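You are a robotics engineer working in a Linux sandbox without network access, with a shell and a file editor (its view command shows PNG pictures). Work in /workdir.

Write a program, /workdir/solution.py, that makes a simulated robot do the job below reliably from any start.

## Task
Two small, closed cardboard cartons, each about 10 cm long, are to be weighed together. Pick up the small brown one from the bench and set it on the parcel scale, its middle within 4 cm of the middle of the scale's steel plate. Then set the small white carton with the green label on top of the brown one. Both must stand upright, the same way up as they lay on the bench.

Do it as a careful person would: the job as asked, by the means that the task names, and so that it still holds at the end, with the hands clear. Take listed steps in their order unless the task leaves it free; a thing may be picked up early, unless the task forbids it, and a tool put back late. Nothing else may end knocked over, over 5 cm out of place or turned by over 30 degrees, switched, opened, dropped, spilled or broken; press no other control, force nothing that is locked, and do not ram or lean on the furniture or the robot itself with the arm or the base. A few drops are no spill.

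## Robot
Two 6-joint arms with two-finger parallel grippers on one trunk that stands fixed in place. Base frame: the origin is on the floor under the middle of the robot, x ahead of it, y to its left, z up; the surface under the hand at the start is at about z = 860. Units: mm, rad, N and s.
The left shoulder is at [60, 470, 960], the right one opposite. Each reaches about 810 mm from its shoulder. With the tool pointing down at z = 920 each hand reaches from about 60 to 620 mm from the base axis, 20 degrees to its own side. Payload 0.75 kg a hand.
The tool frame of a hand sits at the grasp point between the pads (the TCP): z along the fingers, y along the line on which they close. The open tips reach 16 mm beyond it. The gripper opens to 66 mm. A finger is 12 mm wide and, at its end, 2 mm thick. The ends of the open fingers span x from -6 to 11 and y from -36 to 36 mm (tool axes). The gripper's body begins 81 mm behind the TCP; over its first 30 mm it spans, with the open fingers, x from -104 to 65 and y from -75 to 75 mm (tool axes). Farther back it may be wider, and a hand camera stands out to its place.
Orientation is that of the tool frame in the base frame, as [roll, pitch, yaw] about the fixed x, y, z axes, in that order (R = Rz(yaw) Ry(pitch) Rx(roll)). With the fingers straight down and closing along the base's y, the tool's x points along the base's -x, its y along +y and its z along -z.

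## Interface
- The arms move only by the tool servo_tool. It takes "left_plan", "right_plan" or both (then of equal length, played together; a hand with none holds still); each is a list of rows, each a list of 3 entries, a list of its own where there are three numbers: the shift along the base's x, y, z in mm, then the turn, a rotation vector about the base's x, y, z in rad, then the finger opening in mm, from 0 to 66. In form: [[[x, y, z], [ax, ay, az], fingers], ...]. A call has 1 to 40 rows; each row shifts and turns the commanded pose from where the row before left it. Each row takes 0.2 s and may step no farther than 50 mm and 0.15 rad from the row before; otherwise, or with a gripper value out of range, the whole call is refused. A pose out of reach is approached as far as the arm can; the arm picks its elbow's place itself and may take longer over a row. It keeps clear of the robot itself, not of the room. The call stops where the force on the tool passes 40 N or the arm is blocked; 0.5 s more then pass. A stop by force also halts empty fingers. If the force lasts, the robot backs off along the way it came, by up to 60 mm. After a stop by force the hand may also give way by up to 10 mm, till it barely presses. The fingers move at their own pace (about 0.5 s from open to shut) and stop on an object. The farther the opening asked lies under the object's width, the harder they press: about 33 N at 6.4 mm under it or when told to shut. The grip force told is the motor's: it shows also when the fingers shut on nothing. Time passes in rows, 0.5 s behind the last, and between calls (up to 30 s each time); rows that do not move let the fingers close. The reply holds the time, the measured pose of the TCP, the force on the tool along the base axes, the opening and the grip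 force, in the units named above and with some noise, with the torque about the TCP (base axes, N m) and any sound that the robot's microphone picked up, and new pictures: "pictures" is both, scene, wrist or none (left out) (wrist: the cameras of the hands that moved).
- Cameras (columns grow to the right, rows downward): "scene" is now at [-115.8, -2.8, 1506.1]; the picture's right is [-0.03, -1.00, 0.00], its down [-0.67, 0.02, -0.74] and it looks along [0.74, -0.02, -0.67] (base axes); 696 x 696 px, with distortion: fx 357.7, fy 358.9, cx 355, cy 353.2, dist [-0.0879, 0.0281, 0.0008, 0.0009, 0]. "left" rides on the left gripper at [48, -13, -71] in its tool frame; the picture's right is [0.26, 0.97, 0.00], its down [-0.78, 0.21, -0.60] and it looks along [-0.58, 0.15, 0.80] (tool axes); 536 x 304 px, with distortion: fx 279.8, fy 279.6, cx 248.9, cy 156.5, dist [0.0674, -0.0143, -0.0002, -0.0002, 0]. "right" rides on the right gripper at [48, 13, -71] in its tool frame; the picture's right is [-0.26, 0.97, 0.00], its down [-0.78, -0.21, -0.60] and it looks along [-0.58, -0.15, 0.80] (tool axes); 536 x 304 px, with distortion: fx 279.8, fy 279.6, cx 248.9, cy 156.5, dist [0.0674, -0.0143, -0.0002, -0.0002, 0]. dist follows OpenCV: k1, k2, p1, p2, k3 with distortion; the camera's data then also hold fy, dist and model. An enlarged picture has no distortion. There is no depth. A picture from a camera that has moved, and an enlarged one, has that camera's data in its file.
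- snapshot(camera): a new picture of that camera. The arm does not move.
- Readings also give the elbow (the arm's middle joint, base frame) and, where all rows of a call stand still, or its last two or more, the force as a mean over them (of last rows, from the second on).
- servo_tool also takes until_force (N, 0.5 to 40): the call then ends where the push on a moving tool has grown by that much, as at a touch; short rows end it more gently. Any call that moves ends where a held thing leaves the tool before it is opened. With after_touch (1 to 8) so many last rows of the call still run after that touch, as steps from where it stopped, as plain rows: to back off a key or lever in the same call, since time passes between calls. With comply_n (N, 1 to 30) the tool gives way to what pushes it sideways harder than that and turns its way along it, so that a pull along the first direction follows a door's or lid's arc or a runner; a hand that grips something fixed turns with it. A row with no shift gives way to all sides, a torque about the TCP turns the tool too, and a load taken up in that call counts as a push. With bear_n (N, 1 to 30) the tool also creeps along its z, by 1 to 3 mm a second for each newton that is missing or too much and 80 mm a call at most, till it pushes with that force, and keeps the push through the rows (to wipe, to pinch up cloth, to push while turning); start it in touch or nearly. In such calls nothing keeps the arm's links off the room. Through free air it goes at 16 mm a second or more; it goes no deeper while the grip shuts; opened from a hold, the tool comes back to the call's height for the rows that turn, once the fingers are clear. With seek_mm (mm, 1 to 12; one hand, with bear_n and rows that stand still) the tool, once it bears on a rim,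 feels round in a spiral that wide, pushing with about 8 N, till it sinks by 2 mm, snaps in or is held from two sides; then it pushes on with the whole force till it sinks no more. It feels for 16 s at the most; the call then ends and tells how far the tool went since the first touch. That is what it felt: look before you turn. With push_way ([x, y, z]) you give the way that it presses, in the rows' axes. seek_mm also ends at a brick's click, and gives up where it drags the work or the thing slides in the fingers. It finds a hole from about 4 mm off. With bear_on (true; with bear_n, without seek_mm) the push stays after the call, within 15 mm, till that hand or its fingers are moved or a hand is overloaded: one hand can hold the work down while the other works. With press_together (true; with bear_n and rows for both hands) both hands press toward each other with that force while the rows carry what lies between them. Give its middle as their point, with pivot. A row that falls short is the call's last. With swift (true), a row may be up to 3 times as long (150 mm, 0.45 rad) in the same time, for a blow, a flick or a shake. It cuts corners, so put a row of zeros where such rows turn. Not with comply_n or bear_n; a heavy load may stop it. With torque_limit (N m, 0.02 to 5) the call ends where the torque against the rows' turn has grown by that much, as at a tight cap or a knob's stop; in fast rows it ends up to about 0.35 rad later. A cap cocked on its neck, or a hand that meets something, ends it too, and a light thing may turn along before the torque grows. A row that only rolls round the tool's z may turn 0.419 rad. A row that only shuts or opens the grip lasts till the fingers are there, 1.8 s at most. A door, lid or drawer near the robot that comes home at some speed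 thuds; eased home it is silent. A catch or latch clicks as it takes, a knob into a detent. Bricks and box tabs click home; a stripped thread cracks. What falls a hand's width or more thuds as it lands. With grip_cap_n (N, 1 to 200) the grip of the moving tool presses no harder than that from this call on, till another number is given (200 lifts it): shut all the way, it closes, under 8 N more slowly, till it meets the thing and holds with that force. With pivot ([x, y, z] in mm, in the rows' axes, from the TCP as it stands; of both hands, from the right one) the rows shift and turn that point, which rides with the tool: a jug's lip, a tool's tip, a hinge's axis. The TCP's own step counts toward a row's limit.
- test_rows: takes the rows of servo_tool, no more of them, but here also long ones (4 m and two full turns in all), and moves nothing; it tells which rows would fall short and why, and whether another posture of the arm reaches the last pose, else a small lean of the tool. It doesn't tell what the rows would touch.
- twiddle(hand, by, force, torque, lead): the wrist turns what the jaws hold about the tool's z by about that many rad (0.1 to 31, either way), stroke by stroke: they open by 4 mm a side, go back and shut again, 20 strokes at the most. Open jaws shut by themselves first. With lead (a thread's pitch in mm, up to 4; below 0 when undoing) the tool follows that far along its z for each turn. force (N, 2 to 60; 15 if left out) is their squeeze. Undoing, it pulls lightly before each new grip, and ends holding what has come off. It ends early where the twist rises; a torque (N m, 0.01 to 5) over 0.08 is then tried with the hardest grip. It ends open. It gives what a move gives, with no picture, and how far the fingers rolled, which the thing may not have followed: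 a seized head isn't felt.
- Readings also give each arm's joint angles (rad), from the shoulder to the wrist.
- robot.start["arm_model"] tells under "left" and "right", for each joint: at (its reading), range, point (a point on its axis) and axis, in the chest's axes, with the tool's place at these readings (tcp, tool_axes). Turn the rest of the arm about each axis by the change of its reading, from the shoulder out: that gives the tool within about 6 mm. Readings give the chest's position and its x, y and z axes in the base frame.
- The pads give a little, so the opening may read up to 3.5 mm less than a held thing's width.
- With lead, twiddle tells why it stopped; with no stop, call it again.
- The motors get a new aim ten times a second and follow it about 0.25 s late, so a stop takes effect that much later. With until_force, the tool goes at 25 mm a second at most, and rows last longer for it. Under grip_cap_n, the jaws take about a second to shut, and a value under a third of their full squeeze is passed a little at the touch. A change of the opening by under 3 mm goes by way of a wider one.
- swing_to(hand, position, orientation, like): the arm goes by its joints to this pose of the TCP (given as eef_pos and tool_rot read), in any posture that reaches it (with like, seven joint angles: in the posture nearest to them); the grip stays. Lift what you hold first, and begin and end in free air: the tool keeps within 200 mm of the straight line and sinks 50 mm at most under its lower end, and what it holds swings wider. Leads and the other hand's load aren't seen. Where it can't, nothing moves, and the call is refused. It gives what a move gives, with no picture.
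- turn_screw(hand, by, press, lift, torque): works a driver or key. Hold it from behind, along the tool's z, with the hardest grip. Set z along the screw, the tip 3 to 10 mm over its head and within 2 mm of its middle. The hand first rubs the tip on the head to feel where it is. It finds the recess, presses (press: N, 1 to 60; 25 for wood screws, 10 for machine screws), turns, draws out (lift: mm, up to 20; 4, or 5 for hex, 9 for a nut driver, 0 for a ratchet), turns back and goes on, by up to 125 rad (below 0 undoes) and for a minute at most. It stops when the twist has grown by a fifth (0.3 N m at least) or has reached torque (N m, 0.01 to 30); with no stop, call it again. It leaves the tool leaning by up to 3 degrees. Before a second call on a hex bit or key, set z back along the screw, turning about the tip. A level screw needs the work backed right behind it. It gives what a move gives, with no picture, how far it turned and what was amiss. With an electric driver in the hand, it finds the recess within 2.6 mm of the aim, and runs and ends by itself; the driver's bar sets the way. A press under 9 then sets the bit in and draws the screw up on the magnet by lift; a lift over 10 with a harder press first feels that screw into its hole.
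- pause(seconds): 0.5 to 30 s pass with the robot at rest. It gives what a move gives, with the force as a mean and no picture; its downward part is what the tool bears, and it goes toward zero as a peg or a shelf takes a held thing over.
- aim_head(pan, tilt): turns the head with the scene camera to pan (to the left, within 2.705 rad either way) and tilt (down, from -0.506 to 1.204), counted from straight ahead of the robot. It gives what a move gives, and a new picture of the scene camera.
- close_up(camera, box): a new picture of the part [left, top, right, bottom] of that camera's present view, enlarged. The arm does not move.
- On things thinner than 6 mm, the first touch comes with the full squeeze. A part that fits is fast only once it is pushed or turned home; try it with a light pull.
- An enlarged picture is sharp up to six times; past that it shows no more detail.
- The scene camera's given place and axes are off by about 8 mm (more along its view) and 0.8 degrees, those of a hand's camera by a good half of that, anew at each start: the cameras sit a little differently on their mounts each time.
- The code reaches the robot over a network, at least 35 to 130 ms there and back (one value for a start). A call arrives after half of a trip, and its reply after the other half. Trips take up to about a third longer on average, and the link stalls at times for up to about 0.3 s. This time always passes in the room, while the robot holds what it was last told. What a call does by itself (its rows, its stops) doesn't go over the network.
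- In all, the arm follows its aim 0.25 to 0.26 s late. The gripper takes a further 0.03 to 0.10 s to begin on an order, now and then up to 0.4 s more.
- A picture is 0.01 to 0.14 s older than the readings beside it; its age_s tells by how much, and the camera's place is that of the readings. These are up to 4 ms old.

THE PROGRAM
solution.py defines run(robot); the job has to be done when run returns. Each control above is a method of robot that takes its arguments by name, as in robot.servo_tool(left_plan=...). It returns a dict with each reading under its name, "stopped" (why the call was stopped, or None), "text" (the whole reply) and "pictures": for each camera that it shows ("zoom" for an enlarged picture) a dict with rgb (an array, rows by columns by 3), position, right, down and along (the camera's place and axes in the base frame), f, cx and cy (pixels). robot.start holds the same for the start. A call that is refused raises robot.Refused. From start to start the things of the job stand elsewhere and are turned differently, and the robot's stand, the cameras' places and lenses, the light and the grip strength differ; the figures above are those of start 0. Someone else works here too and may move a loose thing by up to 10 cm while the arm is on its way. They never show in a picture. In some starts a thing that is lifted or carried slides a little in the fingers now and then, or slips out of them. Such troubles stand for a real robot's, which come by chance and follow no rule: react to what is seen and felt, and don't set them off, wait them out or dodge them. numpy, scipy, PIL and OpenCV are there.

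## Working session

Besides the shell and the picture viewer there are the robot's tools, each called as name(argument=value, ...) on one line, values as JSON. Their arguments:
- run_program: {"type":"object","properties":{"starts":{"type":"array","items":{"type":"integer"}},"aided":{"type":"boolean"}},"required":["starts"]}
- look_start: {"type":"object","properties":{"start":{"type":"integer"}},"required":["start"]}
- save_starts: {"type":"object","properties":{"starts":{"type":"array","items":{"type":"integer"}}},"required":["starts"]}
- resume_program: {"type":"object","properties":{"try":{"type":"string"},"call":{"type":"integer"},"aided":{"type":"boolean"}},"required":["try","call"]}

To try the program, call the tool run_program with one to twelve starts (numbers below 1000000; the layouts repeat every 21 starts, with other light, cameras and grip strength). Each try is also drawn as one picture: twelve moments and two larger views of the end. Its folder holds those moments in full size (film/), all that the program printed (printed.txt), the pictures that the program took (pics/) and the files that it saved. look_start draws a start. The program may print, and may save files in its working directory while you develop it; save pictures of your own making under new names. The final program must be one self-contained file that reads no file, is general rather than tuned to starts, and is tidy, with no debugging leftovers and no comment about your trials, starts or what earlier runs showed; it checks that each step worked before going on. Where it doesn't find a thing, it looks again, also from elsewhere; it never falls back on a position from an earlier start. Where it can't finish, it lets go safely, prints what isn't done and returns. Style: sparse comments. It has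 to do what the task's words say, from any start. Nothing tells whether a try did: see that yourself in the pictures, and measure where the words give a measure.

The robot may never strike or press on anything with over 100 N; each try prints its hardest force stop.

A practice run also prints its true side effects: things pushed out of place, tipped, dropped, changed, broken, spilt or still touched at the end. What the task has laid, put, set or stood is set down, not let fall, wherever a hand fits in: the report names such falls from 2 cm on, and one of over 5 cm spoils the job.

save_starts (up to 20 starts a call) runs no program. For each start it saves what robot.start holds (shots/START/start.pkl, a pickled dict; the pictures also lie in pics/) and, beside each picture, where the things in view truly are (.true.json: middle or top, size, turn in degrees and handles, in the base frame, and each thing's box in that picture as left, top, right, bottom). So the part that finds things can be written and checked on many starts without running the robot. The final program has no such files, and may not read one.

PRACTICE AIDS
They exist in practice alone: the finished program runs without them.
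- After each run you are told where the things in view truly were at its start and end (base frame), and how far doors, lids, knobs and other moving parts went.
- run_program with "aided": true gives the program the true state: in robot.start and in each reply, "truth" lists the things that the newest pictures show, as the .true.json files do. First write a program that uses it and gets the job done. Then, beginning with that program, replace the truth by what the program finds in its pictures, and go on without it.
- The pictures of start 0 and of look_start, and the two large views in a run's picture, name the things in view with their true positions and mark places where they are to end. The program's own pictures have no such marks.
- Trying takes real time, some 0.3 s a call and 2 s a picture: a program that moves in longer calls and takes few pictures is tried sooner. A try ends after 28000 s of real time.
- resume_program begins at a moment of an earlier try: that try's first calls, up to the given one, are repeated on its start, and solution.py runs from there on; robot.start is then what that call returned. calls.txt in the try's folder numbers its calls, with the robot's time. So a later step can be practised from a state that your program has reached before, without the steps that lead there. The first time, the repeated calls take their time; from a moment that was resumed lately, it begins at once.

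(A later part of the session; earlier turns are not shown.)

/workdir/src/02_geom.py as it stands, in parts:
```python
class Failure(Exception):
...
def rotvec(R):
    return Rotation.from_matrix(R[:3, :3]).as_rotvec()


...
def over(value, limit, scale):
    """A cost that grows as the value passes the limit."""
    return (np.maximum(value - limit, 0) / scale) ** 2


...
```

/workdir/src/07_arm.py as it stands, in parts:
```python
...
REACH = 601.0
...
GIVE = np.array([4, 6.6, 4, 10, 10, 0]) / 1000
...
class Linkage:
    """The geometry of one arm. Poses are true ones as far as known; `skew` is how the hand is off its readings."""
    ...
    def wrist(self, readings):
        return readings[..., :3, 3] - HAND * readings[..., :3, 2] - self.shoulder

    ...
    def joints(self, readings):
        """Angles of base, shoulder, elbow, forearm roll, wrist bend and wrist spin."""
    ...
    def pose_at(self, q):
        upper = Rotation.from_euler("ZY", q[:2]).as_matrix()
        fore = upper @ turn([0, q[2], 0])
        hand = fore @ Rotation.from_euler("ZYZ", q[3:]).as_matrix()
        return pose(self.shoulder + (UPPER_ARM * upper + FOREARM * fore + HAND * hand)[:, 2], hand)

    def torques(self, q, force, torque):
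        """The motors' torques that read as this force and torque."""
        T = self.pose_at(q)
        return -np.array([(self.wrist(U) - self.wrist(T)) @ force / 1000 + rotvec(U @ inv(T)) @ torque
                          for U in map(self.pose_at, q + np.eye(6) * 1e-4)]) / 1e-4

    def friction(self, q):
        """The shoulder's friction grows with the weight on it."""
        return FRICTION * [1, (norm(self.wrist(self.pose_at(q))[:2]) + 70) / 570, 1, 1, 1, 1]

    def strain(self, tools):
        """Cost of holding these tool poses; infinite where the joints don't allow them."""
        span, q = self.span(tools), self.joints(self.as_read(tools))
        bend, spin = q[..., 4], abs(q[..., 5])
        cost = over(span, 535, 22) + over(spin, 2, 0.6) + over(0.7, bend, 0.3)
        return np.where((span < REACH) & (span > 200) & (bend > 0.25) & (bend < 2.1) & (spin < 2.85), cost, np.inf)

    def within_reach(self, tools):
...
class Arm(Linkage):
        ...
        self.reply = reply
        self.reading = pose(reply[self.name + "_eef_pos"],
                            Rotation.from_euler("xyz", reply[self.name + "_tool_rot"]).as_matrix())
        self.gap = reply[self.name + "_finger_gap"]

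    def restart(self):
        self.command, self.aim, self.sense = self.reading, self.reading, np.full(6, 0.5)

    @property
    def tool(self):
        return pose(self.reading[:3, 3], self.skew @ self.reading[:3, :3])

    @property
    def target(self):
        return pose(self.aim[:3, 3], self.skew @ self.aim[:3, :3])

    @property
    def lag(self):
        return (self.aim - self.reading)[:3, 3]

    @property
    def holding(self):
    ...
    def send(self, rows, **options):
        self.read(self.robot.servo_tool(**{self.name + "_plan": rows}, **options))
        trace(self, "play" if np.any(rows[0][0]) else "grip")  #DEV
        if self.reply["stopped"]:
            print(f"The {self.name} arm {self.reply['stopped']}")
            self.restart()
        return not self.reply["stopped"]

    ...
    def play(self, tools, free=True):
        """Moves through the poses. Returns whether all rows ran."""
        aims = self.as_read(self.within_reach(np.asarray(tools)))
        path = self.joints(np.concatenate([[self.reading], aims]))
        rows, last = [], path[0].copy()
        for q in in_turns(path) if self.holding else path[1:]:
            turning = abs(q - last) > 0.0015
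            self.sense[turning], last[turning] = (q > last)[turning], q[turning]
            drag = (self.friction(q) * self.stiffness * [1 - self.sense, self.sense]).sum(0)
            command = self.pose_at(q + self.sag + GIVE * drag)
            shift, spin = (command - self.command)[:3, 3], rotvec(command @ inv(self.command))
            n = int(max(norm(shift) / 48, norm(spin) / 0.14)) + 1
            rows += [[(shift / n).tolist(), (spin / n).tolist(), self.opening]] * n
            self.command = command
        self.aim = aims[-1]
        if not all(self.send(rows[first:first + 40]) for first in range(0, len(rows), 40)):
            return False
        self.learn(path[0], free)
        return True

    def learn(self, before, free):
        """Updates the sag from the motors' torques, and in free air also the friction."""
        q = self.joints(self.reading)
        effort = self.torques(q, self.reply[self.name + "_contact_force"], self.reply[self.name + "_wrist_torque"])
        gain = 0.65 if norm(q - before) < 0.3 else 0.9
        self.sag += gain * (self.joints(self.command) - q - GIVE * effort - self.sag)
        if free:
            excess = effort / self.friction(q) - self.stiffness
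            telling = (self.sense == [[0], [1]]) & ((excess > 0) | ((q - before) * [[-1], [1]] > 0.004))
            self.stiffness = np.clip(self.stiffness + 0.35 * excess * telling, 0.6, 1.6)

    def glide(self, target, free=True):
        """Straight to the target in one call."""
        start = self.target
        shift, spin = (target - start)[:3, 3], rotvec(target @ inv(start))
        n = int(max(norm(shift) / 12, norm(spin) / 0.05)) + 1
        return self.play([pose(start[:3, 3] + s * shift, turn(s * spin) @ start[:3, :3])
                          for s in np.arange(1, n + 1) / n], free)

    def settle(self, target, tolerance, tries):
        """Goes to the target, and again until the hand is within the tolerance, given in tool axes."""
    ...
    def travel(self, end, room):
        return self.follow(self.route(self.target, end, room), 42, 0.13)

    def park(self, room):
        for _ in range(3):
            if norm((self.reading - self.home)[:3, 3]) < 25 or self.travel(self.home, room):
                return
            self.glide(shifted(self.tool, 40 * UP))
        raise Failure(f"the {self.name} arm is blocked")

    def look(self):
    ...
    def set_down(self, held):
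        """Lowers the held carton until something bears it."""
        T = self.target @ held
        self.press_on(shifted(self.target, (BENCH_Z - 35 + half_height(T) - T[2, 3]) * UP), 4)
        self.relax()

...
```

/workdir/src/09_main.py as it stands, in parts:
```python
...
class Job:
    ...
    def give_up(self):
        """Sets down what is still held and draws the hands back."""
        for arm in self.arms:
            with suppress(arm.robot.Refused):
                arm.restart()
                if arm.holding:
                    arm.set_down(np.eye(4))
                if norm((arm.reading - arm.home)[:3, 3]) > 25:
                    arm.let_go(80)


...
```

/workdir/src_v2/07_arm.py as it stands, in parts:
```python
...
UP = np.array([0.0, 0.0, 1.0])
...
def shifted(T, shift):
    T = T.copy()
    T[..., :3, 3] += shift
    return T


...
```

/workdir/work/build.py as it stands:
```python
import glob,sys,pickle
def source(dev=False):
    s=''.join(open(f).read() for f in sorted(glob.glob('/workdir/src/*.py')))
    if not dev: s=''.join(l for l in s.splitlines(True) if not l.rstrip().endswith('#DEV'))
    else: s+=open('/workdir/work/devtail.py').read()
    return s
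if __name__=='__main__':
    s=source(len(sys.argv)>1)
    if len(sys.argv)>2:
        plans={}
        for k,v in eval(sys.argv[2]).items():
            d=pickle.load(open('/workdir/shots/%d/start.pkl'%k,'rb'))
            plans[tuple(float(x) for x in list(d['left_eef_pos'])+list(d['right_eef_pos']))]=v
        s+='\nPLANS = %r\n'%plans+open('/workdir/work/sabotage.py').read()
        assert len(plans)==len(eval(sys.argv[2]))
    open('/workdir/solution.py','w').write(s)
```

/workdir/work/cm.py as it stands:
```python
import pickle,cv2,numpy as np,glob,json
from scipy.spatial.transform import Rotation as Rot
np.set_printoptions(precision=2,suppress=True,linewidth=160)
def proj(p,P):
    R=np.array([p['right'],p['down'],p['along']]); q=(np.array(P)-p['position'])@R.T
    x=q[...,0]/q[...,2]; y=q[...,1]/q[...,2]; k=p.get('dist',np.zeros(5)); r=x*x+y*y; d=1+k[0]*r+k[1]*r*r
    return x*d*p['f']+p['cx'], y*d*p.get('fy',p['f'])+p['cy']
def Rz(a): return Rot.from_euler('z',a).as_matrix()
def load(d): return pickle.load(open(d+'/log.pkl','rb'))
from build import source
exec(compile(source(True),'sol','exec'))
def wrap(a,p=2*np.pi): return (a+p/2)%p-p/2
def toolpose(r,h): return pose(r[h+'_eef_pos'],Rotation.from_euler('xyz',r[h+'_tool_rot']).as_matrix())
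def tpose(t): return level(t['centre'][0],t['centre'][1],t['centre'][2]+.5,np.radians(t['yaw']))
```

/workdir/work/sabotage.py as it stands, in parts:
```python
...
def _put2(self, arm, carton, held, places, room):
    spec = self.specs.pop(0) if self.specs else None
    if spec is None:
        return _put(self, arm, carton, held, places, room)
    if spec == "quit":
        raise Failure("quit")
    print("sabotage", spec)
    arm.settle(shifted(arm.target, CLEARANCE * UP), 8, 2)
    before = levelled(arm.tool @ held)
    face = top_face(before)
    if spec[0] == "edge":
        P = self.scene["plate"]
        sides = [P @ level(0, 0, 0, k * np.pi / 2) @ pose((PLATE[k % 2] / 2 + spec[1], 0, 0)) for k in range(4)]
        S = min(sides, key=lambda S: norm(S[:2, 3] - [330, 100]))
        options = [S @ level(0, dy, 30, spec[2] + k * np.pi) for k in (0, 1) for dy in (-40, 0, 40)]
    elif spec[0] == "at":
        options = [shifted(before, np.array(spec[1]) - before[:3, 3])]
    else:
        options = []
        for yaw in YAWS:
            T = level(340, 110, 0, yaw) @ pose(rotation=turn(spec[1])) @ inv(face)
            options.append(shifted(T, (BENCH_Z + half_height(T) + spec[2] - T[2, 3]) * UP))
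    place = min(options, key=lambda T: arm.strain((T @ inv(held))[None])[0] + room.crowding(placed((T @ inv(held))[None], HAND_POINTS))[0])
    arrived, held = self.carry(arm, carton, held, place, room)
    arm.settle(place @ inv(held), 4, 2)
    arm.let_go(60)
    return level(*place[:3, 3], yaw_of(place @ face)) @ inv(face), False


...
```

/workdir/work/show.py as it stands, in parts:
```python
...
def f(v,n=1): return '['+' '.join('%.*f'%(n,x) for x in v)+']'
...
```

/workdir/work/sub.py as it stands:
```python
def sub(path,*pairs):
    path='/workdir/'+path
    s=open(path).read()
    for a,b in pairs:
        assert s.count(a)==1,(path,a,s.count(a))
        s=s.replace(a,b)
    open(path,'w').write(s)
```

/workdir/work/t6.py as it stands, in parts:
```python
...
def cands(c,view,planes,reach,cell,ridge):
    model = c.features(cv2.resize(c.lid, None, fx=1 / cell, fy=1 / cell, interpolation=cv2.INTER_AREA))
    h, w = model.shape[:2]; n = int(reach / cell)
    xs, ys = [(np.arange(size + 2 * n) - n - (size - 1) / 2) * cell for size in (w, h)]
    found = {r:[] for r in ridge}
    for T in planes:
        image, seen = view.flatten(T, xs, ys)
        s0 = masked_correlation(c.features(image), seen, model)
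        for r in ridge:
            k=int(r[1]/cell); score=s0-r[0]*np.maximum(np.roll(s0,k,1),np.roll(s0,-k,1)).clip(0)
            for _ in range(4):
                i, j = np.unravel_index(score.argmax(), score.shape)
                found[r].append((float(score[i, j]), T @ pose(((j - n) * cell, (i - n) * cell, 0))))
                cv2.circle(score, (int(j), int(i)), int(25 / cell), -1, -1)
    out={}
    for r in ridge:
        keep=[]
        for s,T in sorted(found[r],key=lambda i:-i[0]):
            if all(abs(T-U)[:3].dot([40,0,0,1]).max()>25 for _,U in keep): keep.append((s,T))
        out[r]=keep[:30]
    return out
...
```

```bash
cd /workdir && python work/show.py runs/014_start7 - 20 75 | cut -c1-250
```

```text
20 play l z[346.0 71.8 905.6] lag[0.3 -1.3 -0.0] s-+++--[-5 9 -22][1.0 0.8 1.0 1.0] F[-0 1 5] g66.2 
21 play l z[346.9 70.0 899.7] lag[-0.6 0.5 -1.1] s-+++--[-6 9 -23][1.0 0.8 1.0 1.0] F[1 -1 5] g66.2 
22 play l z[345.6 70.5 892.3] lag[0.7 -0.0 -0.7] s-+++--[-6 6 -17][1.0 0.8 1.0 1.0] F[3 -1 6] g66.2 
23 play l z[345.0 70.9 884.6] lag[1.3 -0.4 -0.1] s+++---[-4 7 -17][1.0 0.8 1.0 1.0] F[-1 1 4] g66.2 
24 grip l z[345.2 71.2 883.2] lag[1.1 -0.7 1.3] s+++---[-2 8 -18][1.0 0.8 1.0 1.0] F[0 1 5] g59.3 
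25 grip l z[345.2 71.1 883.2] lag[1.1 -0.6 1.3] s+++---[-2 8 -18][1.0 0.8 1.0 1.0] F[-1 1 6] g59.3 
25 inspect m0.98 d[-0.6 0.3 -0.1] rot[-0.1 0.1 -0.2] y-0.3 [([347.0, 74.0, 882.0], 161.0, 0), ([529.0, 177.0, 882.0], 153.0, 0)]
26 play l z[346.9 69.7 910.9] lag[-0.6 0.8 5.6] s+---++[-2 8 -18][1.0 0.8 1.0 1.0] F[0 -2 -11] g59.3 
27 play l z[362.3 140.5 924.2] lag[1.0 -0.3 1.6] s+-++-+[-4 4 -14][1.1 0.8 1.1 1.0] F[10 -15 -4] g59.3 
28 grip l z[362.4 140.8 924.4] lag[0.9 -0.6 1.4] s+-++-+[-6 10 -13][1.2 0.8 1.1 0.7] F[9 -15 -4] g59.3 
28 inspect m0.98 d[0.3 -0.2 0.4] rot[-0.4 -0.2 0.1] y-0.0 [([364.0, 145.0, 922.0], 137.0, 13), ([529.0, 177.0, 882.0], 153.0, 0)]
29 play l z[399.0 176.2 927.0] lag[0.3 0.3 2.5] s+-++-+[-6 10 -13][1.2 0.8 1.1 0.7] F[10 -15 -4] g59.3 
30 grip l z[399.1 176.8 927.5] lag[0.2 -0.3 2.0] s+-++-+[-8 4 -4][1.2 0.8 1.1 0.7] F[8 -11 -4] g59.3 
30 inspect m0.98 d[-0.1 0.0 -0.1] rot[0.1 0.1 0.0] y-0.1 [([402.0, 182.0, 923.0], 112.0, 26), ([529.0, 177.0, 882.0], 153.0, 0)]
31 play l z[424.9 169.7 937.2] lag[1.8 1.5 0.9] s+-++--[-8 4 -4][1.2 0.8 1.1 0.7] F[9 -14 -5] g59.3 
32 grip l z[424.9 169.8 937.3] lag[1.8 1.4 0.8] s+-++--[-7 4 3][1.3 0.8 1.1 0.7] F[10 -12 -5] g59.3 
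32 inspect m0.98 d[0.1 0.0 0.0] rot[0.1 -0.1 0.0] y-0.1 [([431.0, 177.0, 933.0], 86.0, 40), ([529.0, 177.0, 882.0], 153.0, 0)]
33 play l z[416.6 135.5 970.9] lag[2.9 1.2 5.4] s+-++--[-7 4 3][1.3 0.8 1.1 0.7] F[9 -14 -4] g59.3 
34 grip l z[416.5 135.5 971.0] lag[3.0 1.2 5.3] s+-++--[-10 -1 6][1.3 0.8 1.1 0.8] F[9 -13 -4] g59.3 
34 inspect m0.98 d[0.0 -0.0 -0.1] rot[-0.1 -0.0 0.2] y-0.1 [([428.0, 142.0, 969.0], 60.0, 53), ([529.0, 177.0, 882.0], 153.0, 0)]
35 play l z[386.2 112.1 956.2] lag[-35.8 -17.1 -18.9] s+++++-[-10 -1 6][1.3 0.8 1.1 0.8] F[1 -0 5] g59.3 
36 grip l z[386.0 112.1 955.9] lag[-35.6 -17.1 -18.6] s+++++-[27 79 122][1.3 0.8 1.1 0.7] F[1 -1 5] g59.3 
36 inspect m0.98 d[0.1 -0.2 0.1] rot[-0.6 -0.0 0.0] y0.2 [([399.0, 113.0, 962.0], 46.0, 61), ([529.0, 177.0, 882.0], 153.0, 0)]
37 play l z[383.5 113.1 952.8] lag[-33.2 -18.2 -47.7] s+++-++[27 79 122][1.3 0.8 1.1 0.7] F[-6 -11 6] g59.3 
38 play l z[381.4 113.9 949.9] lag[-31.1 -19.0 -44.8] s+++-+-[48 199 204][1.3 0.8 1.1 0.8] F[-5 -13 -2] g59.3 
39 grip l z[380.1 114.7 947.8] lag[-29.8 -19.8 -42.7] s+++-+-[70 327 286][1.3 0.8 1.1 0.9] F[-12 -15 -1] g66.2 
40 play l z[378.9 116.2 945.0] lag[-30.9 -17.3 -38.0] s+++-+-[70 327 286][1.3 0.8 1.1 0.9] F[-10 -18 -6] g66.2 
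41 play l z[376.9 118.0 944.2] lag[-33.0 -11.9 -33.8] s+++-+-[93 452 379][1.3 0.8 1.1 0.9] F[-4 -6 -9] g66.2 
42 play l z[376.7 117.6 945.0] lag[-36.9 -4.2 -31.2] s+++-+-[127 563 497][1.3 0.8 1.1 0.9] F[-17 -18 -7] g66.2 
43 play l z[377.8 116.9 946.0] lag[-42.2 3.7 -28.8] s+++-+-[158 655 634][1.3 0.8 1.1 0.9] F[-19 -18 -4] g66.2 
44 play l z[376.7 115.5 946.7] lag[-53.9 27.5 -18.8] s+-++--[193 723 796][1.3 0.8 1.1 0.9] F[-13 -11 -6] g66.2 
45 play l z[376.5 115.2 947.0] lag[-146.5 404.8 133.0] s+---+-[255 716 1015][1.3 0.8 1.1 0.9] F[-14 -22 -2] g66.2 
46 play l z[376.4 115.0 947.2] lag[-146.4 405.0 132.8] s+---+-[255 716 1015][1.3 0.8 1.1 0.9] F[-5 -14 -1] g66.2 
47 play l z[382.7 117.7 949.2] lag[-152.7 402.3 130.8] s+---+-[255 716 1015][1.3 0.8 1.1 0.9] F[-6 4 -4] g66.2 
49 plate [458 -200 917] [1.00 0.75 1.00 1.00]
50 lid brown m0.99 [406 89 910]
50 behind [0.79 0.49 0.47 0.53] 0
50 found brown m1.00 [409 90 882] up[-0.01 0.00 1.00] err[-3 -0 0] raw[-6 -1 4] 1.1
51 lid white m0.00 [512 183 906]
53 lid white m0.00 [491 -136 962]
54 lid white m0.00 [354 473 906]
55 lid white m0.00 [463 -133 962]
56 lid white m0.00 [285 -82 906]
57 lid white m0.00 [266 -108 906]
59 lid white m0.00 [292 -430 906]
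60 lid white m0.00 [285 -408 906]
61 lid white m0.00 [313 -447 906]
62 lid white m0.00 [696 162 906]
63 lid white m0.00 [632 -598 906]
64 lid white m0.00 [275 80 906]
66 lid white m0.00 [527 397 882]
67 lid white m0.00 [357 341 882]
68 lid white m0.00 [504 293 882]
69 lid white m0.00 [501 288 882]
70 lid white m0.00 [499 307 882]
71 lid white m0.00 [512 385 882]
72 lid white m0.00 [416 -20 882]
73 lid white m0.00 [412 -18 882]
73 outline white m0.56 [410 180 881] up[-0.01 -0.01 1.00] err[-2 90 -2] raw[-2 90 -2] 64.6
75 plate [452 -188 917] [0.79 1.00 1.00 1.00]
```

View /workdir/runs/014_start7/film.png

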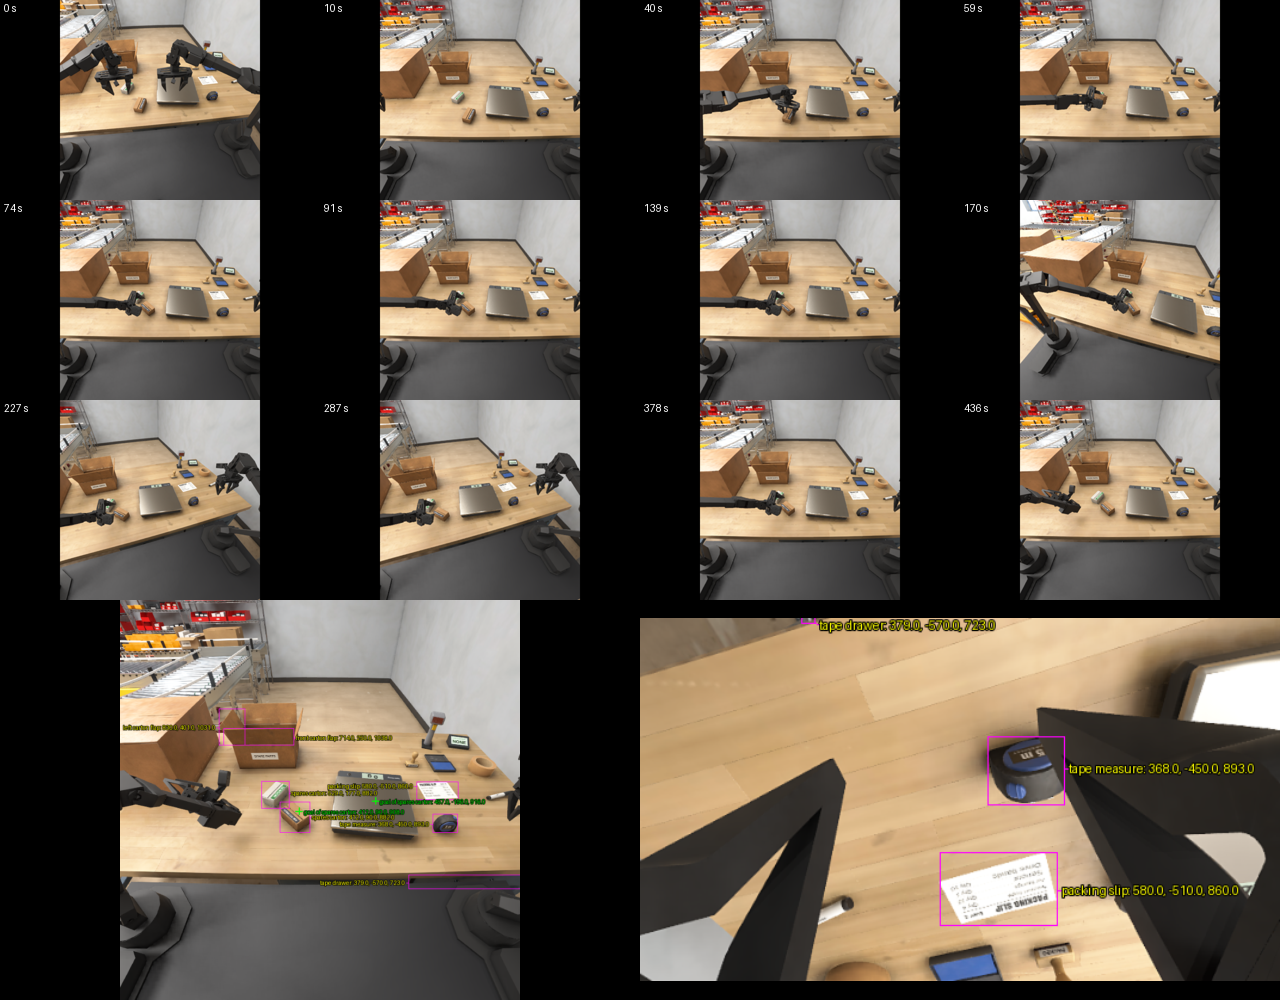

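```bash
cd /workdir && python - <<'EOF'
import sys; sys.path.insert(0,'work')
from show import *
L=load('runs/014_start7'); A=Linkage(1)
for e in L:
    if e['tag']=='play' and (26<=e['call']<=47 or e['call']>165):
        print(e['call'],f(e['joints'],2),'aim',f(A.joints(e['aim']),2),'cmd',f(A.joints(e['command']),2))
        if e['call'] in(35,37,45): print(e['text'][:900])
d=pickle.load(open('shots/7/start.pkl','rb'))
for j in d['arm_model']['left']['joints'] if 'joints' in d['arm_model']['left'] else d['arm_model']['left'].items(): print(j)
EOF
```

```text
26 [0.96 0.51 0.00 1.33 -0.04 1.27 0.60] aim [-0.97 0.70 1.14 0.05 1.28 -0.60] cmd [-0.97 0.68 1.11 0.05 1.28 -0.61]
27 [0.94 0.36 0.00 1.55 -0.27 1.24 0.23] aim [-0.95 0.56 1.35 0.28 1.24 -0.23] cmd [-0.95 0.54 1.34 0.29 1.24 -0.24]
29 [0.91 0.27 0.00 1.75 -0.55 1.01 -0.07] aim [-0.92 0.45 1.57 0.57 1.00 0.05] cmd [-0.92 0.44 1.56 0.59 1.00 0.04]
31 [0.88 0.18 0.00 1.94 -0.87 0.64 -0.22] aim [-0.88 0.37 1.76 0.90 0.63 0.18] cmd [-0.89 0.35 1.76 0.93 0.63 0.15]
33 [0.84 0.07 0.00 2.08 -1.23 0.22 -0.21] aim [-0.84 0.26 1.89 1.38 0.24 0.06] cmd [-0.85 0.24 1.90 1.44 0.23 -0.00]
35 [0.84 0.09 0.00 2.19 -3.03 0.16 1.45] aim [-0.80 0.37 2.12 -2.65 0.61 -1.83] cmd [-0.81 0.37 2.13 -2.45 0.62 -2.03]
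clock: 62.3
left_eef_pos: [386.2, 112.1, 956.2]
left_tool_rot: [2.115, -0.017, 0.74]
left_contact_force: [1.1, -0.2, 5.1]
left_wrist_torque: [0.33, 0.4, 0.01]
left_finger_gap: 59.3
left_finger_force: 33.0
left_joint angles: [0.84, 0.086, 0.0, 2.19, -3.03, 0.161, 1.449]
left_elbow: [117.3, 408.9, 1256.4]
left hand out of reach, approached as far as the arm can: row 6 (row 6: joint 4 at its end (1 is at the shoulder); short by 16.0 mm and 0.105 rad)
right_eef_pos: [226.2, -521.3, 1084.7]
right_tool_rot: [3.119, 0.002, 3.14]
right_contact_force: [2.3, 0.7, 0.1]
right_wrist_torque: [-0.03, -0.03, -0.01]
right_finger_gap: 65.9
right_finger_force: 0.0
right_joint angles: [-0.325, -0.604, 0.0, 2.03, 0.021, 1.723, -0.321]
right_elbow: [-55.0, -432.7, 1241.6]
left joints allow a turn about the tool's z of: [4.538, -1.571]
chest position: [0.0, -0.1, 960.0]
chest axes: [[1.0, 0.0, 0.0], [0.0, 1.0,
37 [0.84 0.09 0.00 2.20 -3.04 0.17 1.49] aim [-0.80 0.46 2.13 -2.71 0.69 -1.75] cmd [-0.77 0.55 2.26 -1.36 1.10 -2.27]
clock: 64.1
left_eef_pos: [383.5, 113.1, 952.8]
left_tool_rot: [2.122, 0.01, 0.754]
left_contact_force: [-6.4, -10.7, 5.7]
left_wrist_torque: [-0.51, 1.38, 1.13]
left_finger_gap: 59.3
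left_finger_force: 32.7
left_joint angles: [0.841, 0.086, 0.0, 2.201, -3.04, 0.166, 1.492]
left_elbow: [117.3, 408.9, 1256.4]
left hand out of reach, approached as far as the arm can: row 1 (row 1: joint 4 at its end (1 is at the shoulder); short by 22.0 mm and 0.122 rad)
right_eef_pos: [226.1, -521.3, 1084.7]
right_tool_rot: [3.119, 0.002, 3.14]
right_contact_force: [1.6, -0.5, -0.4]
right_wrist_torque: [-0.02, 0.01, -0.03]
right_finger_gap: 65.9
right_finger_force: 0.1
right_joint angles: [-0.325, -0.604, 0.0, 2.03, 0.021, 1.724, -0.321]
right_elbow: [-55.0, -432.7, 1241.6]
left joints allow a turn about the tool's z of: [4.538, -1.571]
chest position: [0.0, -0.1, 960.0]
chest axes: [[1.0, 0.0, 0.0], [0.0
38 [0.84 0.09 0.00 2.20 -3.03 0.15 1.48] aim [-0.80 0.46 2.13 -2.71 0.69 -1.75] cmd [-0.75 0.67 2.34 -1.04 1.45 -2.44]
40 [0.84 0.09 0.00 2.20 -3.00 0.13 1.48] aim [-0.80 0.45 2.15 -2.71 0.69 -1.75] cmd [-0.72 0.78 2.44 -0.70 1.81 -2.61]
41 [0.84 0.08 0.00 2.20 -2.98 0.10 1.42] aim [-0.79 0.42 2.18 -2.70 0.70 -1.76] cmd [-0.69 0.88 2.56 -0.33 2.18 -2.79]
42 [0.84 0.08 0.00 2.20 -2.97 0.09 1.46] aim [-0.78 0.39 2.21 -2.69 0.70 -1.76] cmd [-0.65 0.96 2.71 0.05 2.58 -3.00]
43 [0.84 0.08 0.00 2.19 -2.95 0.07 1.46] aim [-0.77 0.36 2.23 -2.67 0.70 -1.77] cmd [-0.61 1.03 2.87 0.44 2.98 3.09]
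44 [0.85 0.08 0.00 2.19 -2.94 0.07 1.42] aim [-0.74 0.27 2.32 -2.63 0.70 -1.80] cmd [-0.55 0.97 3.12 -2.26 2.90 -2.48]
45 [0.85 0.07 0.00 2.19 -2.95 0.07 1.49] aim [0.30 -0.44 1.87 -0.02 1.66 0.36] cmd [0.56 0.26 2.87 -1.25 1.83 -2.60]
clock: 71.4
left_eef_pos: [376.5, 115.2, 947.0]
left_tool_rot: [2.199, 0.084, 0.8]
left_contact_force: [-13.9, -22.1, -2.3]
left_wrist_torque: [-2.9, 3.12, 3.56]
left_finger_gap: 66.2
left_finger_force: 0.2
left_joint angles: [0.848, 0.075, 0.0, 2.185, -2.946, 0.066, 1.487]
left_elbow: [113.0, 409.4, 1257.3]
left hand out of reach, approached as far as the arm can: row 1 (row 1: joint 4 at its end (1 is at the shoulder); short by 13.0 mm and 0.122 rad)
right_eef_pos: [226.1, -521.5, 1084.9]
right_tool_rot: [3.119, 0.002, 3.14]
right_contact_force: [2.0, -0.7, 0.6]
right_wrist_torque: [-0.03, -0.04, 0.0]
right_finger_gap: 65.9
right_finger_force: 0.0
right_joint angles: [-0.325, -0.606, 0.0, 2.03, 0.021, 1.724, -0.321]
right_elbow: [-55.0, -432.7, 1241.6]
left joints allow a turn about the tool's z of: [4.538, -1.745]
chest position: [0.0, -0.1, 960.0]
chest axes: [[1.0, 0.0, 0.0], [0.0, 
46 [0.85 0.07 0.00 2.19 -2.95 0.07 1.44] aim [0.30 -0.44 1.87 -0.02 1.66 0.36] cmd [0.56 0.26 2.87 -1.25 1.83 -2.60]
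47 [0.83 0.08 0.00 2.17 -2.77 0.04 1.20] aim [0.30 -0.44 1.87 -0.02 1.66 0.36] cmd [0.56 0.26 2.87 -1.25 1.83 -2.60]
166 [0.98 0.51 0.00 2.09 -1.28 2.18 1.09] aim [0.30 -0.44 1.87 -0.02 1.66 0.36] cmd [1.45 -0.41 2.38 -1.75 2.24 0.18]
167 [0.97 0.51 0.00 2.08 -1.28 2.19 1.10] aim [0.30 -0.44 1.87 -0.02 1.66 0.36] cmd [1.45 -0.41 2.38 -1.75 2.24 0.18]
168 [0.62 -0.07 0.00 1.48 -0.01 1.72 0.61] aim [-1.21 1.16 0.00 0.00 1.98 -1.21] cmd [-1.21 1.16 0.00 0.01 1.97 -1.21]
170 [1.00 0.63 0.00 0.48 -0.01 2.04 1.00] aim [-1.11 1.04 0.00 0.00 2.10 -1.11] cmd [-1.10 1.04 0.00 -0.01 2.09 -1.10]
172 [-0.32 -0.58 0.00 1.99 0.02 1.74 -0.31] aim [-1.40 1.26 0.00 0.00 1.88 -1.40] cmd [-1.40 1.26 0.00 0.00 1.88 -1.40]
173 [0.97 0.50 0.00 2.08 -1.29 2.19 1.10] aim [-0.98 0.72 1.87 1.28 2.19 -1.10] cmd [1.31 -0.27 2.37 -1.63 2.30 0.03]
174 [0.95 0.49 0.00 2.11 -1.32 2.18 1.11] aim [-1.00 0.74 1.85 1.26 2.20 -1.09] cmd [1.28 -0.23 2.33 -1.65 2.31 0.04]
175 [0.93 0.44 0.00 2.15 -1.37 2.18 1.16] aim [-1.02 0.75 1.83 1.25 2.21 -1.09] cmd [1.23 -0.16 2.27 -1.70 2.34 0.05]
176 [0.85 0.39 0.00 2.19 -1.47 2.17 1.26] aim [-1.04 0.77 1.80 1.24 2.22 -1.09] cmd [1.15 -0.05 2.15 -1.80 2.38 0.10]
177 [0.65 0.38 0.00 2.16 -1.68 2.18 1.54] aim [-1.12 0.88 1.66 1.19 2.28 -1.06] cmd [0.94 0.20 1.87 -2.00 2.47 0.24]
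('at', [1.04074, 0.1494, 0.0, 1.22208, -0.00052, 1.78093, 1.03847])
('range', [[-3.05433, 3.05433], [-1.81514, 1.22173], [0.0, 0.0], [0.03491, 3.10669], [-3.05433, 3.05433], [-1.8326, 2.19911], [-3.05433, 3.05433]])
('point', [[60.0, 470.0, -48.0], [60.0, 470.0, 0.0], [60.0, 470.0, 0.0], [112.4, 380.7, 287.8], [211.5, 211.5, 327.4], [261.1, 127.0, 347.2], [260.5, 128.0, 242.4]])
('axis', [[0.0, 0.0, -1.0], [0.8627, 0.5056, 0.0], [0.0, 0.0, 0.0], [0.8627, 0.5056, 0.0], [-0.4956, 0.8457, -0.1979], [0.8627, 0.5057, 0.0004], [0.0051, -0.0096, 0.9999]])
('slides', [False, False, False, False, False, False, False])
('tcp', [260.1, 128.9, 147.4])
('tool_axes', [[-1.0, 0.0013, 0.0043], [0.0014, 1.0, 0.0096], [-0.0043, 0.0096, -0.9999]])
```

```bash
cd /workdir && python work/show.py runs/014_start10 play,grip,inspect 44 62 | cut -c1-200; python work/show.py runs/014_start4 - 105 142 | cut -c1-170;  python - <<'EOF'
import sys; sys.path.insert(0,'work')
from show import *
for r in ('013_start8','013_start10','014_start4','014_start0','014_start10','012_start9'):
    L=[e for e in load('runs/'+r) if e['tag']=='play']
    print(r,f(np.abs([e['sag'] for e in L]).max(0)*1e3,0),[(e['call'],[l for l in e['text'].split('\n') if 'out of reach' in l][0][-60:]) for e in L if 'out of reach' in e['text']][:8])
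EOF
```

```text
44 grip l z[301.5 237.7 928.5] lag[1.6 0.1 1.1] s--++++[0 14 -11][1.3 1.0 1.4 1.2] F[12 -13 -5] g59.5 
44 inspect m0.89 d[-0.8 -0.6 1.0] rot[-0.2 0.7 0.4] y-0.2 [([305.0, 241.0, 922.0], -31.0, 14), ([492.0, 127.0, 882.0], -19.0, 0)]
45 play l z[332.3 249.6 929.4] lag[1.4 -0.3 2.4] s--++-+[0 14 -11][1.3 1.0 1.4 1.2] F[9 -13 -3] g59.5 
46 grip l z[332.3 249.7 929.4] lag[1.4 -0.4 2.4] s--++-+[-1 9 -9][1.3 1.0 1.4 1.1] F[10 -12 -4] g59.5 
46 inspect m0.79 d[-0.7 -0.7 0.9] rot[-1.0 0.4 -0.0] y-0.8 [([338.0, 252.0, 925.0], -56.0, 29), ([492.0, 127.0, 882.0], -19.0, 0)]
47 play l z[367.4 218.8 930.5] lag[0.9 0.1 2.0] s-+++--[-1 9 -9][1.3 1.0 1.4 1.1] F[1 -2 5] g59.5 
48 grip l z[366.6 218.0 929.8] lag[1.7 0.9 2.7] s-+++--[-5 13 -12][1.3 0.9 1.4 1.0] F[1 -1 4] g59.5 
48 inspect m0.81 d[-0.1 -0.2 0.2] rot[-0.5 0.0 -0.2] y-1.1 [([373.0, 218.0, 926.0], -81.0, 43), ([492.0, 127.0, 882.0], -19.0, 0)]
49 play l z[375.5 152.6 931.0] lag[0.9 1.9 2.2] s-+++--[-5 13 -12][1.3 0.9 1.4 1.0] F[0 -1 3] g59.5 
50 grip l z[375.4 152.7 930.5] lag[1.0 1.8 2.7] s-+++--[-7 14 -9][1.3 0.8 1.4 0.9] F[-1 2 3] g59.5 
50 inspect m0.95 d[0.7 0.5 -0.8] rot[0.5 -0.3 0.1] y-0.6 [([381.0, 150.0, 927.0], -106.0, 58), ([492.0, 127.0, 882.0], -19.0, 0)]
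51 play l z[353.0 96.9 936.6] lag[1.3 3.6 1.6] s-++++-[-7 14 -9][1.3 0.8 1.4 0.9] F[3 -3 6] g59.5 
52 grip l z[352.9 97.0 936.3] lag[1.4 3.5 1.9] s-++++-[-8 8 -6][1.3 0.8 1.4 1.0] F[2 -1 6] g59.5 
52 inspect m0.93 d[0.0 0.2 -0.2] rot[0.3 -0.0 -0.1] y-0.4 [([357.0, 92.0, 934.0], -124.0, 69), ([492.0, 127.0, 882.0], -19.0, 0)]
53 play l z[352.1 99.8 906.7] lag[2.0 0.8 -0.6] s-++++-[-8 8 -6][1.3 0.8 1.4 1.0] F[3 -3 6] g59.5 
54 grip l z[351.6 100.1 905.8] lag[2.5 0.5 0.3] s-++++-[-6 9 -10][1.3 0.8 1.4 1.0] F[-1 -1 -2] g66.3 
55 play l z[349.8 102.6 907.9] lag[0.3 0.4 -0.1] s--+-++[-6 9 -10][1.3 0.8 1.4 1.0] F[8 -12 -9] g66.3 
56 play l z[342.7 106.7 912.9] lag[0.1 0.6 -1.9] s--+-++[-8 8 -13][1.3 0.8 1.4 1.1] F[8 -12 -10] g66.3 
57 play l z[335.6 111.4 914.6] lag[-0.1 0.2 -0.5] s--+-++[-7 11 -13][1.3 0.8 1.4 1.2] F[8 -12 -9] g66.3 
58 play l z[329.0 115.4 918.7] lag[-0.7 0.4 -1.4] s--+-++[-7 12 -13][1.3 0.8 1.4 1.3] F[8 -13 -9] g66.3 
59 play l z[305.5 128.6 927.8] lag[0.1 0.5 -0.7] s--+-++[-9 14 -12][1.3 0.8 1.4 1.3] F[6 -12 -9] g66.3 
60 play l z[226.2 515.4 1084.7] lag[3.8 4.6 -4.7] s+---+-[-8 14 -11][1.3 0.8 1.4 1.3] F[3 -1 -10] g66.3 
105 play l z[265.0 162.8 981.9] lag[3.5 -0.8 5.1] s-+----[-11 3 5][1.0 1.4 1.1 1.4] F[-7 12 -3] g65.9 
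106 grip l z[265.0 162.6 982.0] lag[3.5 -0.6 5.0] s-+----[-1 4 -3][1.0 1.2 1.1 1.4] F[-6 11 -1] g65.9 
106 sight m0.85 d[0.2 2.8 -5.4] rot[0.1 0.1 0.6] true[287 155 890]
107 play l z[285.3 159.2 957.6] lag[1.7 0.5 3.0] s+++--+[-1 4 -3][1.0 1.2 1.1 1.4] F[1 -3 6] g65.9 
108 grip l z[285.5 159.3 957.2] lag[1.5 0.4 3.4] s+++--+[2 6 -7][1.0 1.1 1.1 1.3] F[-1 -2 8] g65.9 
108 sight m0.93 d[4.9 -0.8 -4.5] rot[0.1 -0.2 -0.3] true[287 155 890]
108 miss [6.1 -1.0 -1.1] c30
109 play l z[290.5 159.5 942.5] lag[1.1 -0.8 1.6] s+++--+[2 6 -7][1.0 1.1 1.1 1.3] F[1 -2 7] g65.9 
110 grip l z[290.6 159.6 942.1] lag[1.0 -0.9 2.0] s+++--+[3 4 -8][1.0 1.1 1.1 1.3] F[1 -2 7] g65.9 
110 sight m0.90 d[0.8 0.1 1.4] rot[-0.0 0.0 0.3] true[287 155 890]
110 miss [2.0 0.2 3.4] c18
111 play l z[291.9 158.2 934.7] lag[0.5 0.7 0.8] s+++--+[3 4 -8][1.0 1.1 1.1 1.3] F[0 -2 8] g65.9 
112 grip l z[291.9 158.1 934.1] lag[0.5 0.8 1.4] s+++--+[6 1 -8][1.0 1.1 1.1 1.3] F[1 -2 6] g65.9 
112 sight m0.97 d[-0.1 0.2 0.4] rot[0.0 0.0 0.0] true[287 155 890]
112 miss [0.1 -1.1 1.8] c8
113 play l z[292.1 159.4 928.3] lag[0.3 -0.5 0.2] s+++--+[6 1 -8][1.0 1.1 1.1 1.3] F[1 -3 7] g65.9 
114 play l z[292.9 158.9 921.0] lag[-0.5 0.1 0.6] s+++--+[4 4 -9][1.0 1.1 1.1 1.3] F[1 -2 6] g65.9 
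115 play l z[291.2 159.2 913.9] lag[1.2 -0.2 0.8] s-++---[3 5 -8][1.0 1.1 1.1 1.3] F[3 -1 6] g65.9 
116 play l z[291.6 158.9 905.5] lag[0.8 0.1 2.2] s-+++--[4 6 -8][1.0 1.1 1.1 1.3] F[2 -2 6] g65.9 
117 play l z[291.3 159.6 899.8] lag[1.0 -0.5 1.0] s-+++-+[4 4 -6][1.0 1.1 1.1 1.3] F[1 -2 7] g65.9 
118 play l z[291.2 159.8 893.4] lag[1.1 -0.7 0.5] s-+++-+[2 3 -7][1.0 1.1 1.1 1.3] F[2 -2 6] g65.9 
119 grip l z[290.9 159.5 893.1] lag[1.4 -0.4 0.8] s-+++-+[1 6 -9][1.0 1.1 1.1 1.3] F[-3 5 4] g44.6 
120 play l z[291.8 158.7 921.4] lag[0.5 0.4 4.5] s+--++-[1 6 -9][1.0 1.1 1.1 1.3] F[0 0 -12] g44.6 
121 play l z[280.6 217.1 937.5] lag[1.3 -0.8 1.3] s--++-+[4 3 -6][1.1 1.1 1.3 1.3] F[10 -13 -2] g44.6 
122 play l z[296.5 249.0 937.9] lag[1.6 -0.3 1.7] s--++-+[-0 7 -5][1.2 1.1 1.3 1.1] F[8 -13 -3] g44.6 
123 play l z[315.3 241.0 936.2] lag[-0.1 0.0 1.4] s--++--[-3 9 -7][1.2 1.1 1.3 1.0] F[7 -12 -4] g44.6 
124 play l z[311.7 213.2 935.4] lag[-0.0 1.6 -1.0] s--++--[-9 8 -3][1.2 1.1 1.3 1.0] F[5 -12 -5] g44.6 
125 play l z[310.5 214.7 919.0] lag[1.2 0.1 -0.6] s-+++--[-17 13 -1][1.2 1.1 1.3 1.0] F[-0 -2 4] g44.6 
126 play l z[311.1 213.5 913.9] lag[0.6 1.3 0.6] s++-+--[-15 18 -6][1.2 1.0 1.3 0.9] F[-3 11 1] g44.6 
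127 play l z[310.6 214.2 910.2] lag[1.1 0.6 0.4] s+++++-[-13 17 -5][1.2 1.0 1.3 0.9] F[2 -0 4] g44.6 
128 play l z[311.6 215.2 906.8] lag[0.1 -0.4 -0.2] s+++++-[-10 18 -3][1.2 1.0 1.3 0.9] F[-1 -2 6] g44.6 
129 play l z[312.1 216.7 902.1] lag[-0.4 -1.9 0.6] s+++++-[-11 20 -3][1.2 1.0 1.3 0.9] F[2 -0 4] g44.6 
130 play l z[311.1 214.7 898.1] lag[0.6 0.1 0.7] s++-+--[-10 21 -6][1.2 1.0 1.3 0.9] F[-7 10 2] g44.6 
131 play l z[311.8 214.8 894.9] lag[-0.1 0.0 -0.0] s+++++-[-11 22 -7][1.2 1.0 1.3 0.9] F[1 -2 4] g44.6 
132 play l z[311.8 215.1 892.4] lag[-0.1 -0.3 -1.5] s-++++-[-12 24 -8][1.2 1.0 1.3 0.9] F[1 4 6] g44.6 
133 play l z[313.6 213.4 892.1] lag[-1.9 1.4 -5.1] s++-+--[-11 25 -9][1.2 1.0 1.3 0.9] F[-7 13 14] g44.5 
134 play l z[313.9 213.2 892.0] lag[-2.2 1.6 -8.9] s++++--[-11 20 -9][1.2 1.0 1.3 0.9] F[-0 2 20] g44.6 
135 play l z[314.2 212.8 892.1] lag[-0.3 0.4 -0.1] soooooo[-11 20 -9][1.2 1.0 1.3 0.9] F[-3 2 -2] g44.6 
136 grip l z[314.9 212.4 893.6] lag[-1.0 0.8 -1.6] soooooo[-13 19 -7][1.2 1.0 1.3 0.9] F[-0 2 -0] g64.4 
137 play l z[309.8 214.4 894.1] lag[0.1 -0.1 0.8] s--+-++[-13 19 -7][1.2 1.0 1.3 0.9] F[7 -11 -7] g65.5 
138 play l z[301.8 216.6 897.9] lag[1.0 -0.4 2.1] s--+-++[-13 17 -9][1.1 1.0 1.3 1.1] F[7 -11 -9] g65.7 
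139 play l z[295.3 218.8 904.6] lag[0.4 -0.6 0.6] s--+-++[-14 17 -12][1.2 1.0 1.3 1.1] F[6 -12 -8] g65.7 
140 play l z[288.4 219.8 911.5] lag[0.2 0.4 -1.2] s--+-++[-14 17 -12][1.2 1.0 1.3 1.2] F[6 -11 -8] g65.7 
141 play l z[265.0 226.3 928.1] lag[1.4 -0.0 -1.8] s--+-++[-15 21 -11][1.2 1.0 1.3 1.1] F[4 -12 -5] g65.4 
142 play l z[229.0 519.6 1083.6] lag[1.0 0.4 -3.6] s+---+-[-12 24 -13][1.1 1.0 1.3 1.2] F[3 -1 -8] g65.4 
013_start8 [26 31 39 51 55 51] []
013_start10 [33 21 30 42 32 44] []
014_start4 [19 31 18 42 29 56] []
014_start0 [28 64 119 49 96 52] []
014_start10 [30 31 34 59 41 63] []
012_start9 [36 27 72 52 52 50] []
```

```bash
cd /workdir && python - <<'EOF'
import sys; sys.path.insert(0,'work')
from sub import sub
sub('src/07_arm.py',
('''        bend, spin = q[..., 4], abs(q[..., 5])
        cost = over(span, 535, 22) + over(spin, 2, 0.6) + over(0.7, bend, 0.3)
        return np.where((span < REACH) & (span > 200) & (bend > 0.25) & (bend < 2.1) & (spin < 2.85), cost, np.inf)
''','''        roll, bend, spin = q[..., 3], q[..., 4], abs(q[..., 5])
        # The hand stays bent down from the forearm, so that no way between two poses straightens the wrist.
        droop = np.arctan2(np.sin(bend) * np.cos(roll), np.cos(bend))
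        cost = over(span, 535, 22) + over(spin, 2, 0.6) + over(0.7, droop, 0.25)
        return np.where((span < REACH) & (span > 200) & (droop > 0.35) & (bend < 2.1) & (spin < 2.85), cost, np.inf)
'''),
('''        if not all(self.send(rows[first:first + 40]) for first in range(0, len(rows), 40)):
            return False
        self.learn(path[0], free)
        return True

    def learn(self, before, free):
        """Updates the sag from the motors' torques, and in free air also the friction."""
''','''        return all(self.send(rows[first:first + 40]) for first in range(0, len(rows), 40)) and self.learn(path[0], free)

    def learn(self, before, free):
        """Updates the sag from the motors' torques, and in free air the friction. Returns whether the arm followed."""
'''),
('''        gain = 0.65 if''','''        felt = self.pose_at(q + self.sag + GIVE * effort)
        if norm((felt - self.command)[:3, 3]) > 35 or norm(rotvec(felt @ inv(self.command))) > 0.2:
            print(f"The {self.name} arm fell short.")
            self.restart()
            return False
        gain = 0.65 if'''),
('''        self.sag += gain * (self.joints(self.command) - q - GIVE * effort - self.sag)
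''','''        self.sag = np.clip(self.sag + gain * (self.joints(self.command) - q - GIVE * effort - self.sag), -0.12, 0.12)
'''),
('''            self.stiffness = np.clip(self.stiffness + 0.35 * excess * telling, 0.6, 1.6)
''','''            self.stiffness = np.clip(self.stiffness + 0.35 * excess * telling, 0.6, 1.6)
        return True
'''),
('''        for _ in range(3):
            if norm((self.reading - self.home)[:3, 3]) < 25 or self.travel(self.home, room):
                return
            self.glide(shifted(self.tool, 40 * UP))
        raise Failure(f"the {self.name} arm is blocked")
''','''        for _ in range(4):
            if self.parked:
                return
            if not self.travel(self.home, room):
                self.glide(shifted(self.tool, 40 * UP))
        raise Failure(f"the {self.name} arm is blocked")
'''),
('''    @property
    def holding(self):''','''    @property
    def parked(self):
        return norm((self.reading - self.home)[:3, 3]) < 40

    @property
    def holding(self):'''))
sub('src/09_main.py',("if norm((arm.reading - arm.home)[:3, 3]) > 25:","if not arm.parked:"))
sub('work/sabotage.py',('''    arm.settle(place @ inv(held), 4, 2)
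''','''    if spec[0] == "r" and spec[2] == 0:
        arm.settle(shifted(place @ inv(held), 16 * UP), 4, 2)
        arm.set_down(held)
    else:
        arm.settle(place @ inv(held), 4, 2)
'''))
EOF
python - <<'EOF'
import sys; sys.path.insert(0,'/workdir/work')
import os; os.chdir('/workdir')
from show import *
# how large does the Cartesian innovation get in ordinary runs?
for r in ('013_start8','013_start10','014_start4','014_start0','014_start10','012_start9','012_start8','012_start7'):
    out=[]
    for e in load('runs/'+r):
        if e['tag']=='play' and not e['stopped']:
            A=Linkage(SIDE[e['arm']]); q=A.joints(e['reading'])
            tq=eval([l for l in e['text'].split('\n') if l.startswith(e['arm']+'_wrist_torque')][0].split(':')[1])
            F=A.pose_at(q+e['sag']+GIVE*A.torques(q,np.array(e['force']),np.array(tq)))
            out.append((norm((F-e['command'])[:3,3]),norm(rotvec(F@inv(e['command'])))))
    print(r,np.max(out,0))
EOF
```

```text
013_start8 [14.45  0.05]
013_start10 [18.19  0.04]
014_start4 [23.06  0.06]
014_start0 [33.51  0.38]
014_start10 [17.59  0.07]
012_start9 [25.54  0.05]
012_start8 [30.52  0.07]
012_start7 [15.42  0.04]
```

```bash
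cd /workdir && python - <<'EOF'
import sys; sys.path.insert(0,'work')
from sub import sub
sub('src/07_arm.py',("[:3, 3]) > 35 or norm","[:3, 3]) > 55 or norm"),('''fell short.")
            self.restart()
''','''fell short.")
            self.command, self.aim = felt, self.reading
'''))
from show import *
for e in load('runs/014_start0'):
    if e['tag']=='play' and abs(e['sag']).max()>.07: print(e['call'],f(e['joints'],2),f(e['sag'],2),f(Linkage(SIDE[e['arm']]).joints(e['aim']),2))
EOF
python work/build.py dev "{7:[('r',[-1.2,0,0],0),None,'quit'],10:[('r',[1.2,0,0],0),('r',[1.0,0,0],0),None,None,'quit'],4:[('edge',8,0.0),None,'quit'],12:[('edge',8,1.57),None,'quit']}"; python work/t5.py > /tmp/t5.txt; cut -c1-200 /tmp/t5.txt | grep -c NONE
```

```text
55 [1.22 0.72 0.00 0.79 -0.34 1.43 -2.19] [0.00 -0.06 0.12 -0.01 -0.10 0.02] [1.21 0.92 0.55 -0.33 1.45 -2.19]
57 [1.19 0.72 0.00 0.98 -0.33 0.89 -2.64] [-0.00 -0.05 0.09 -0.00 -0.08 0.02] [1.19 0.93 0.73 -0.32 0.90 -2.67]
59 [1.19 0.75 0.00 1.00 -0.35 0.81 -2.64] [-0.01 -0.02 0.05 0.01 -0.07 -0.00] [1.19 0.95 0.80 -0.34 0.82 -2.63]
0
```

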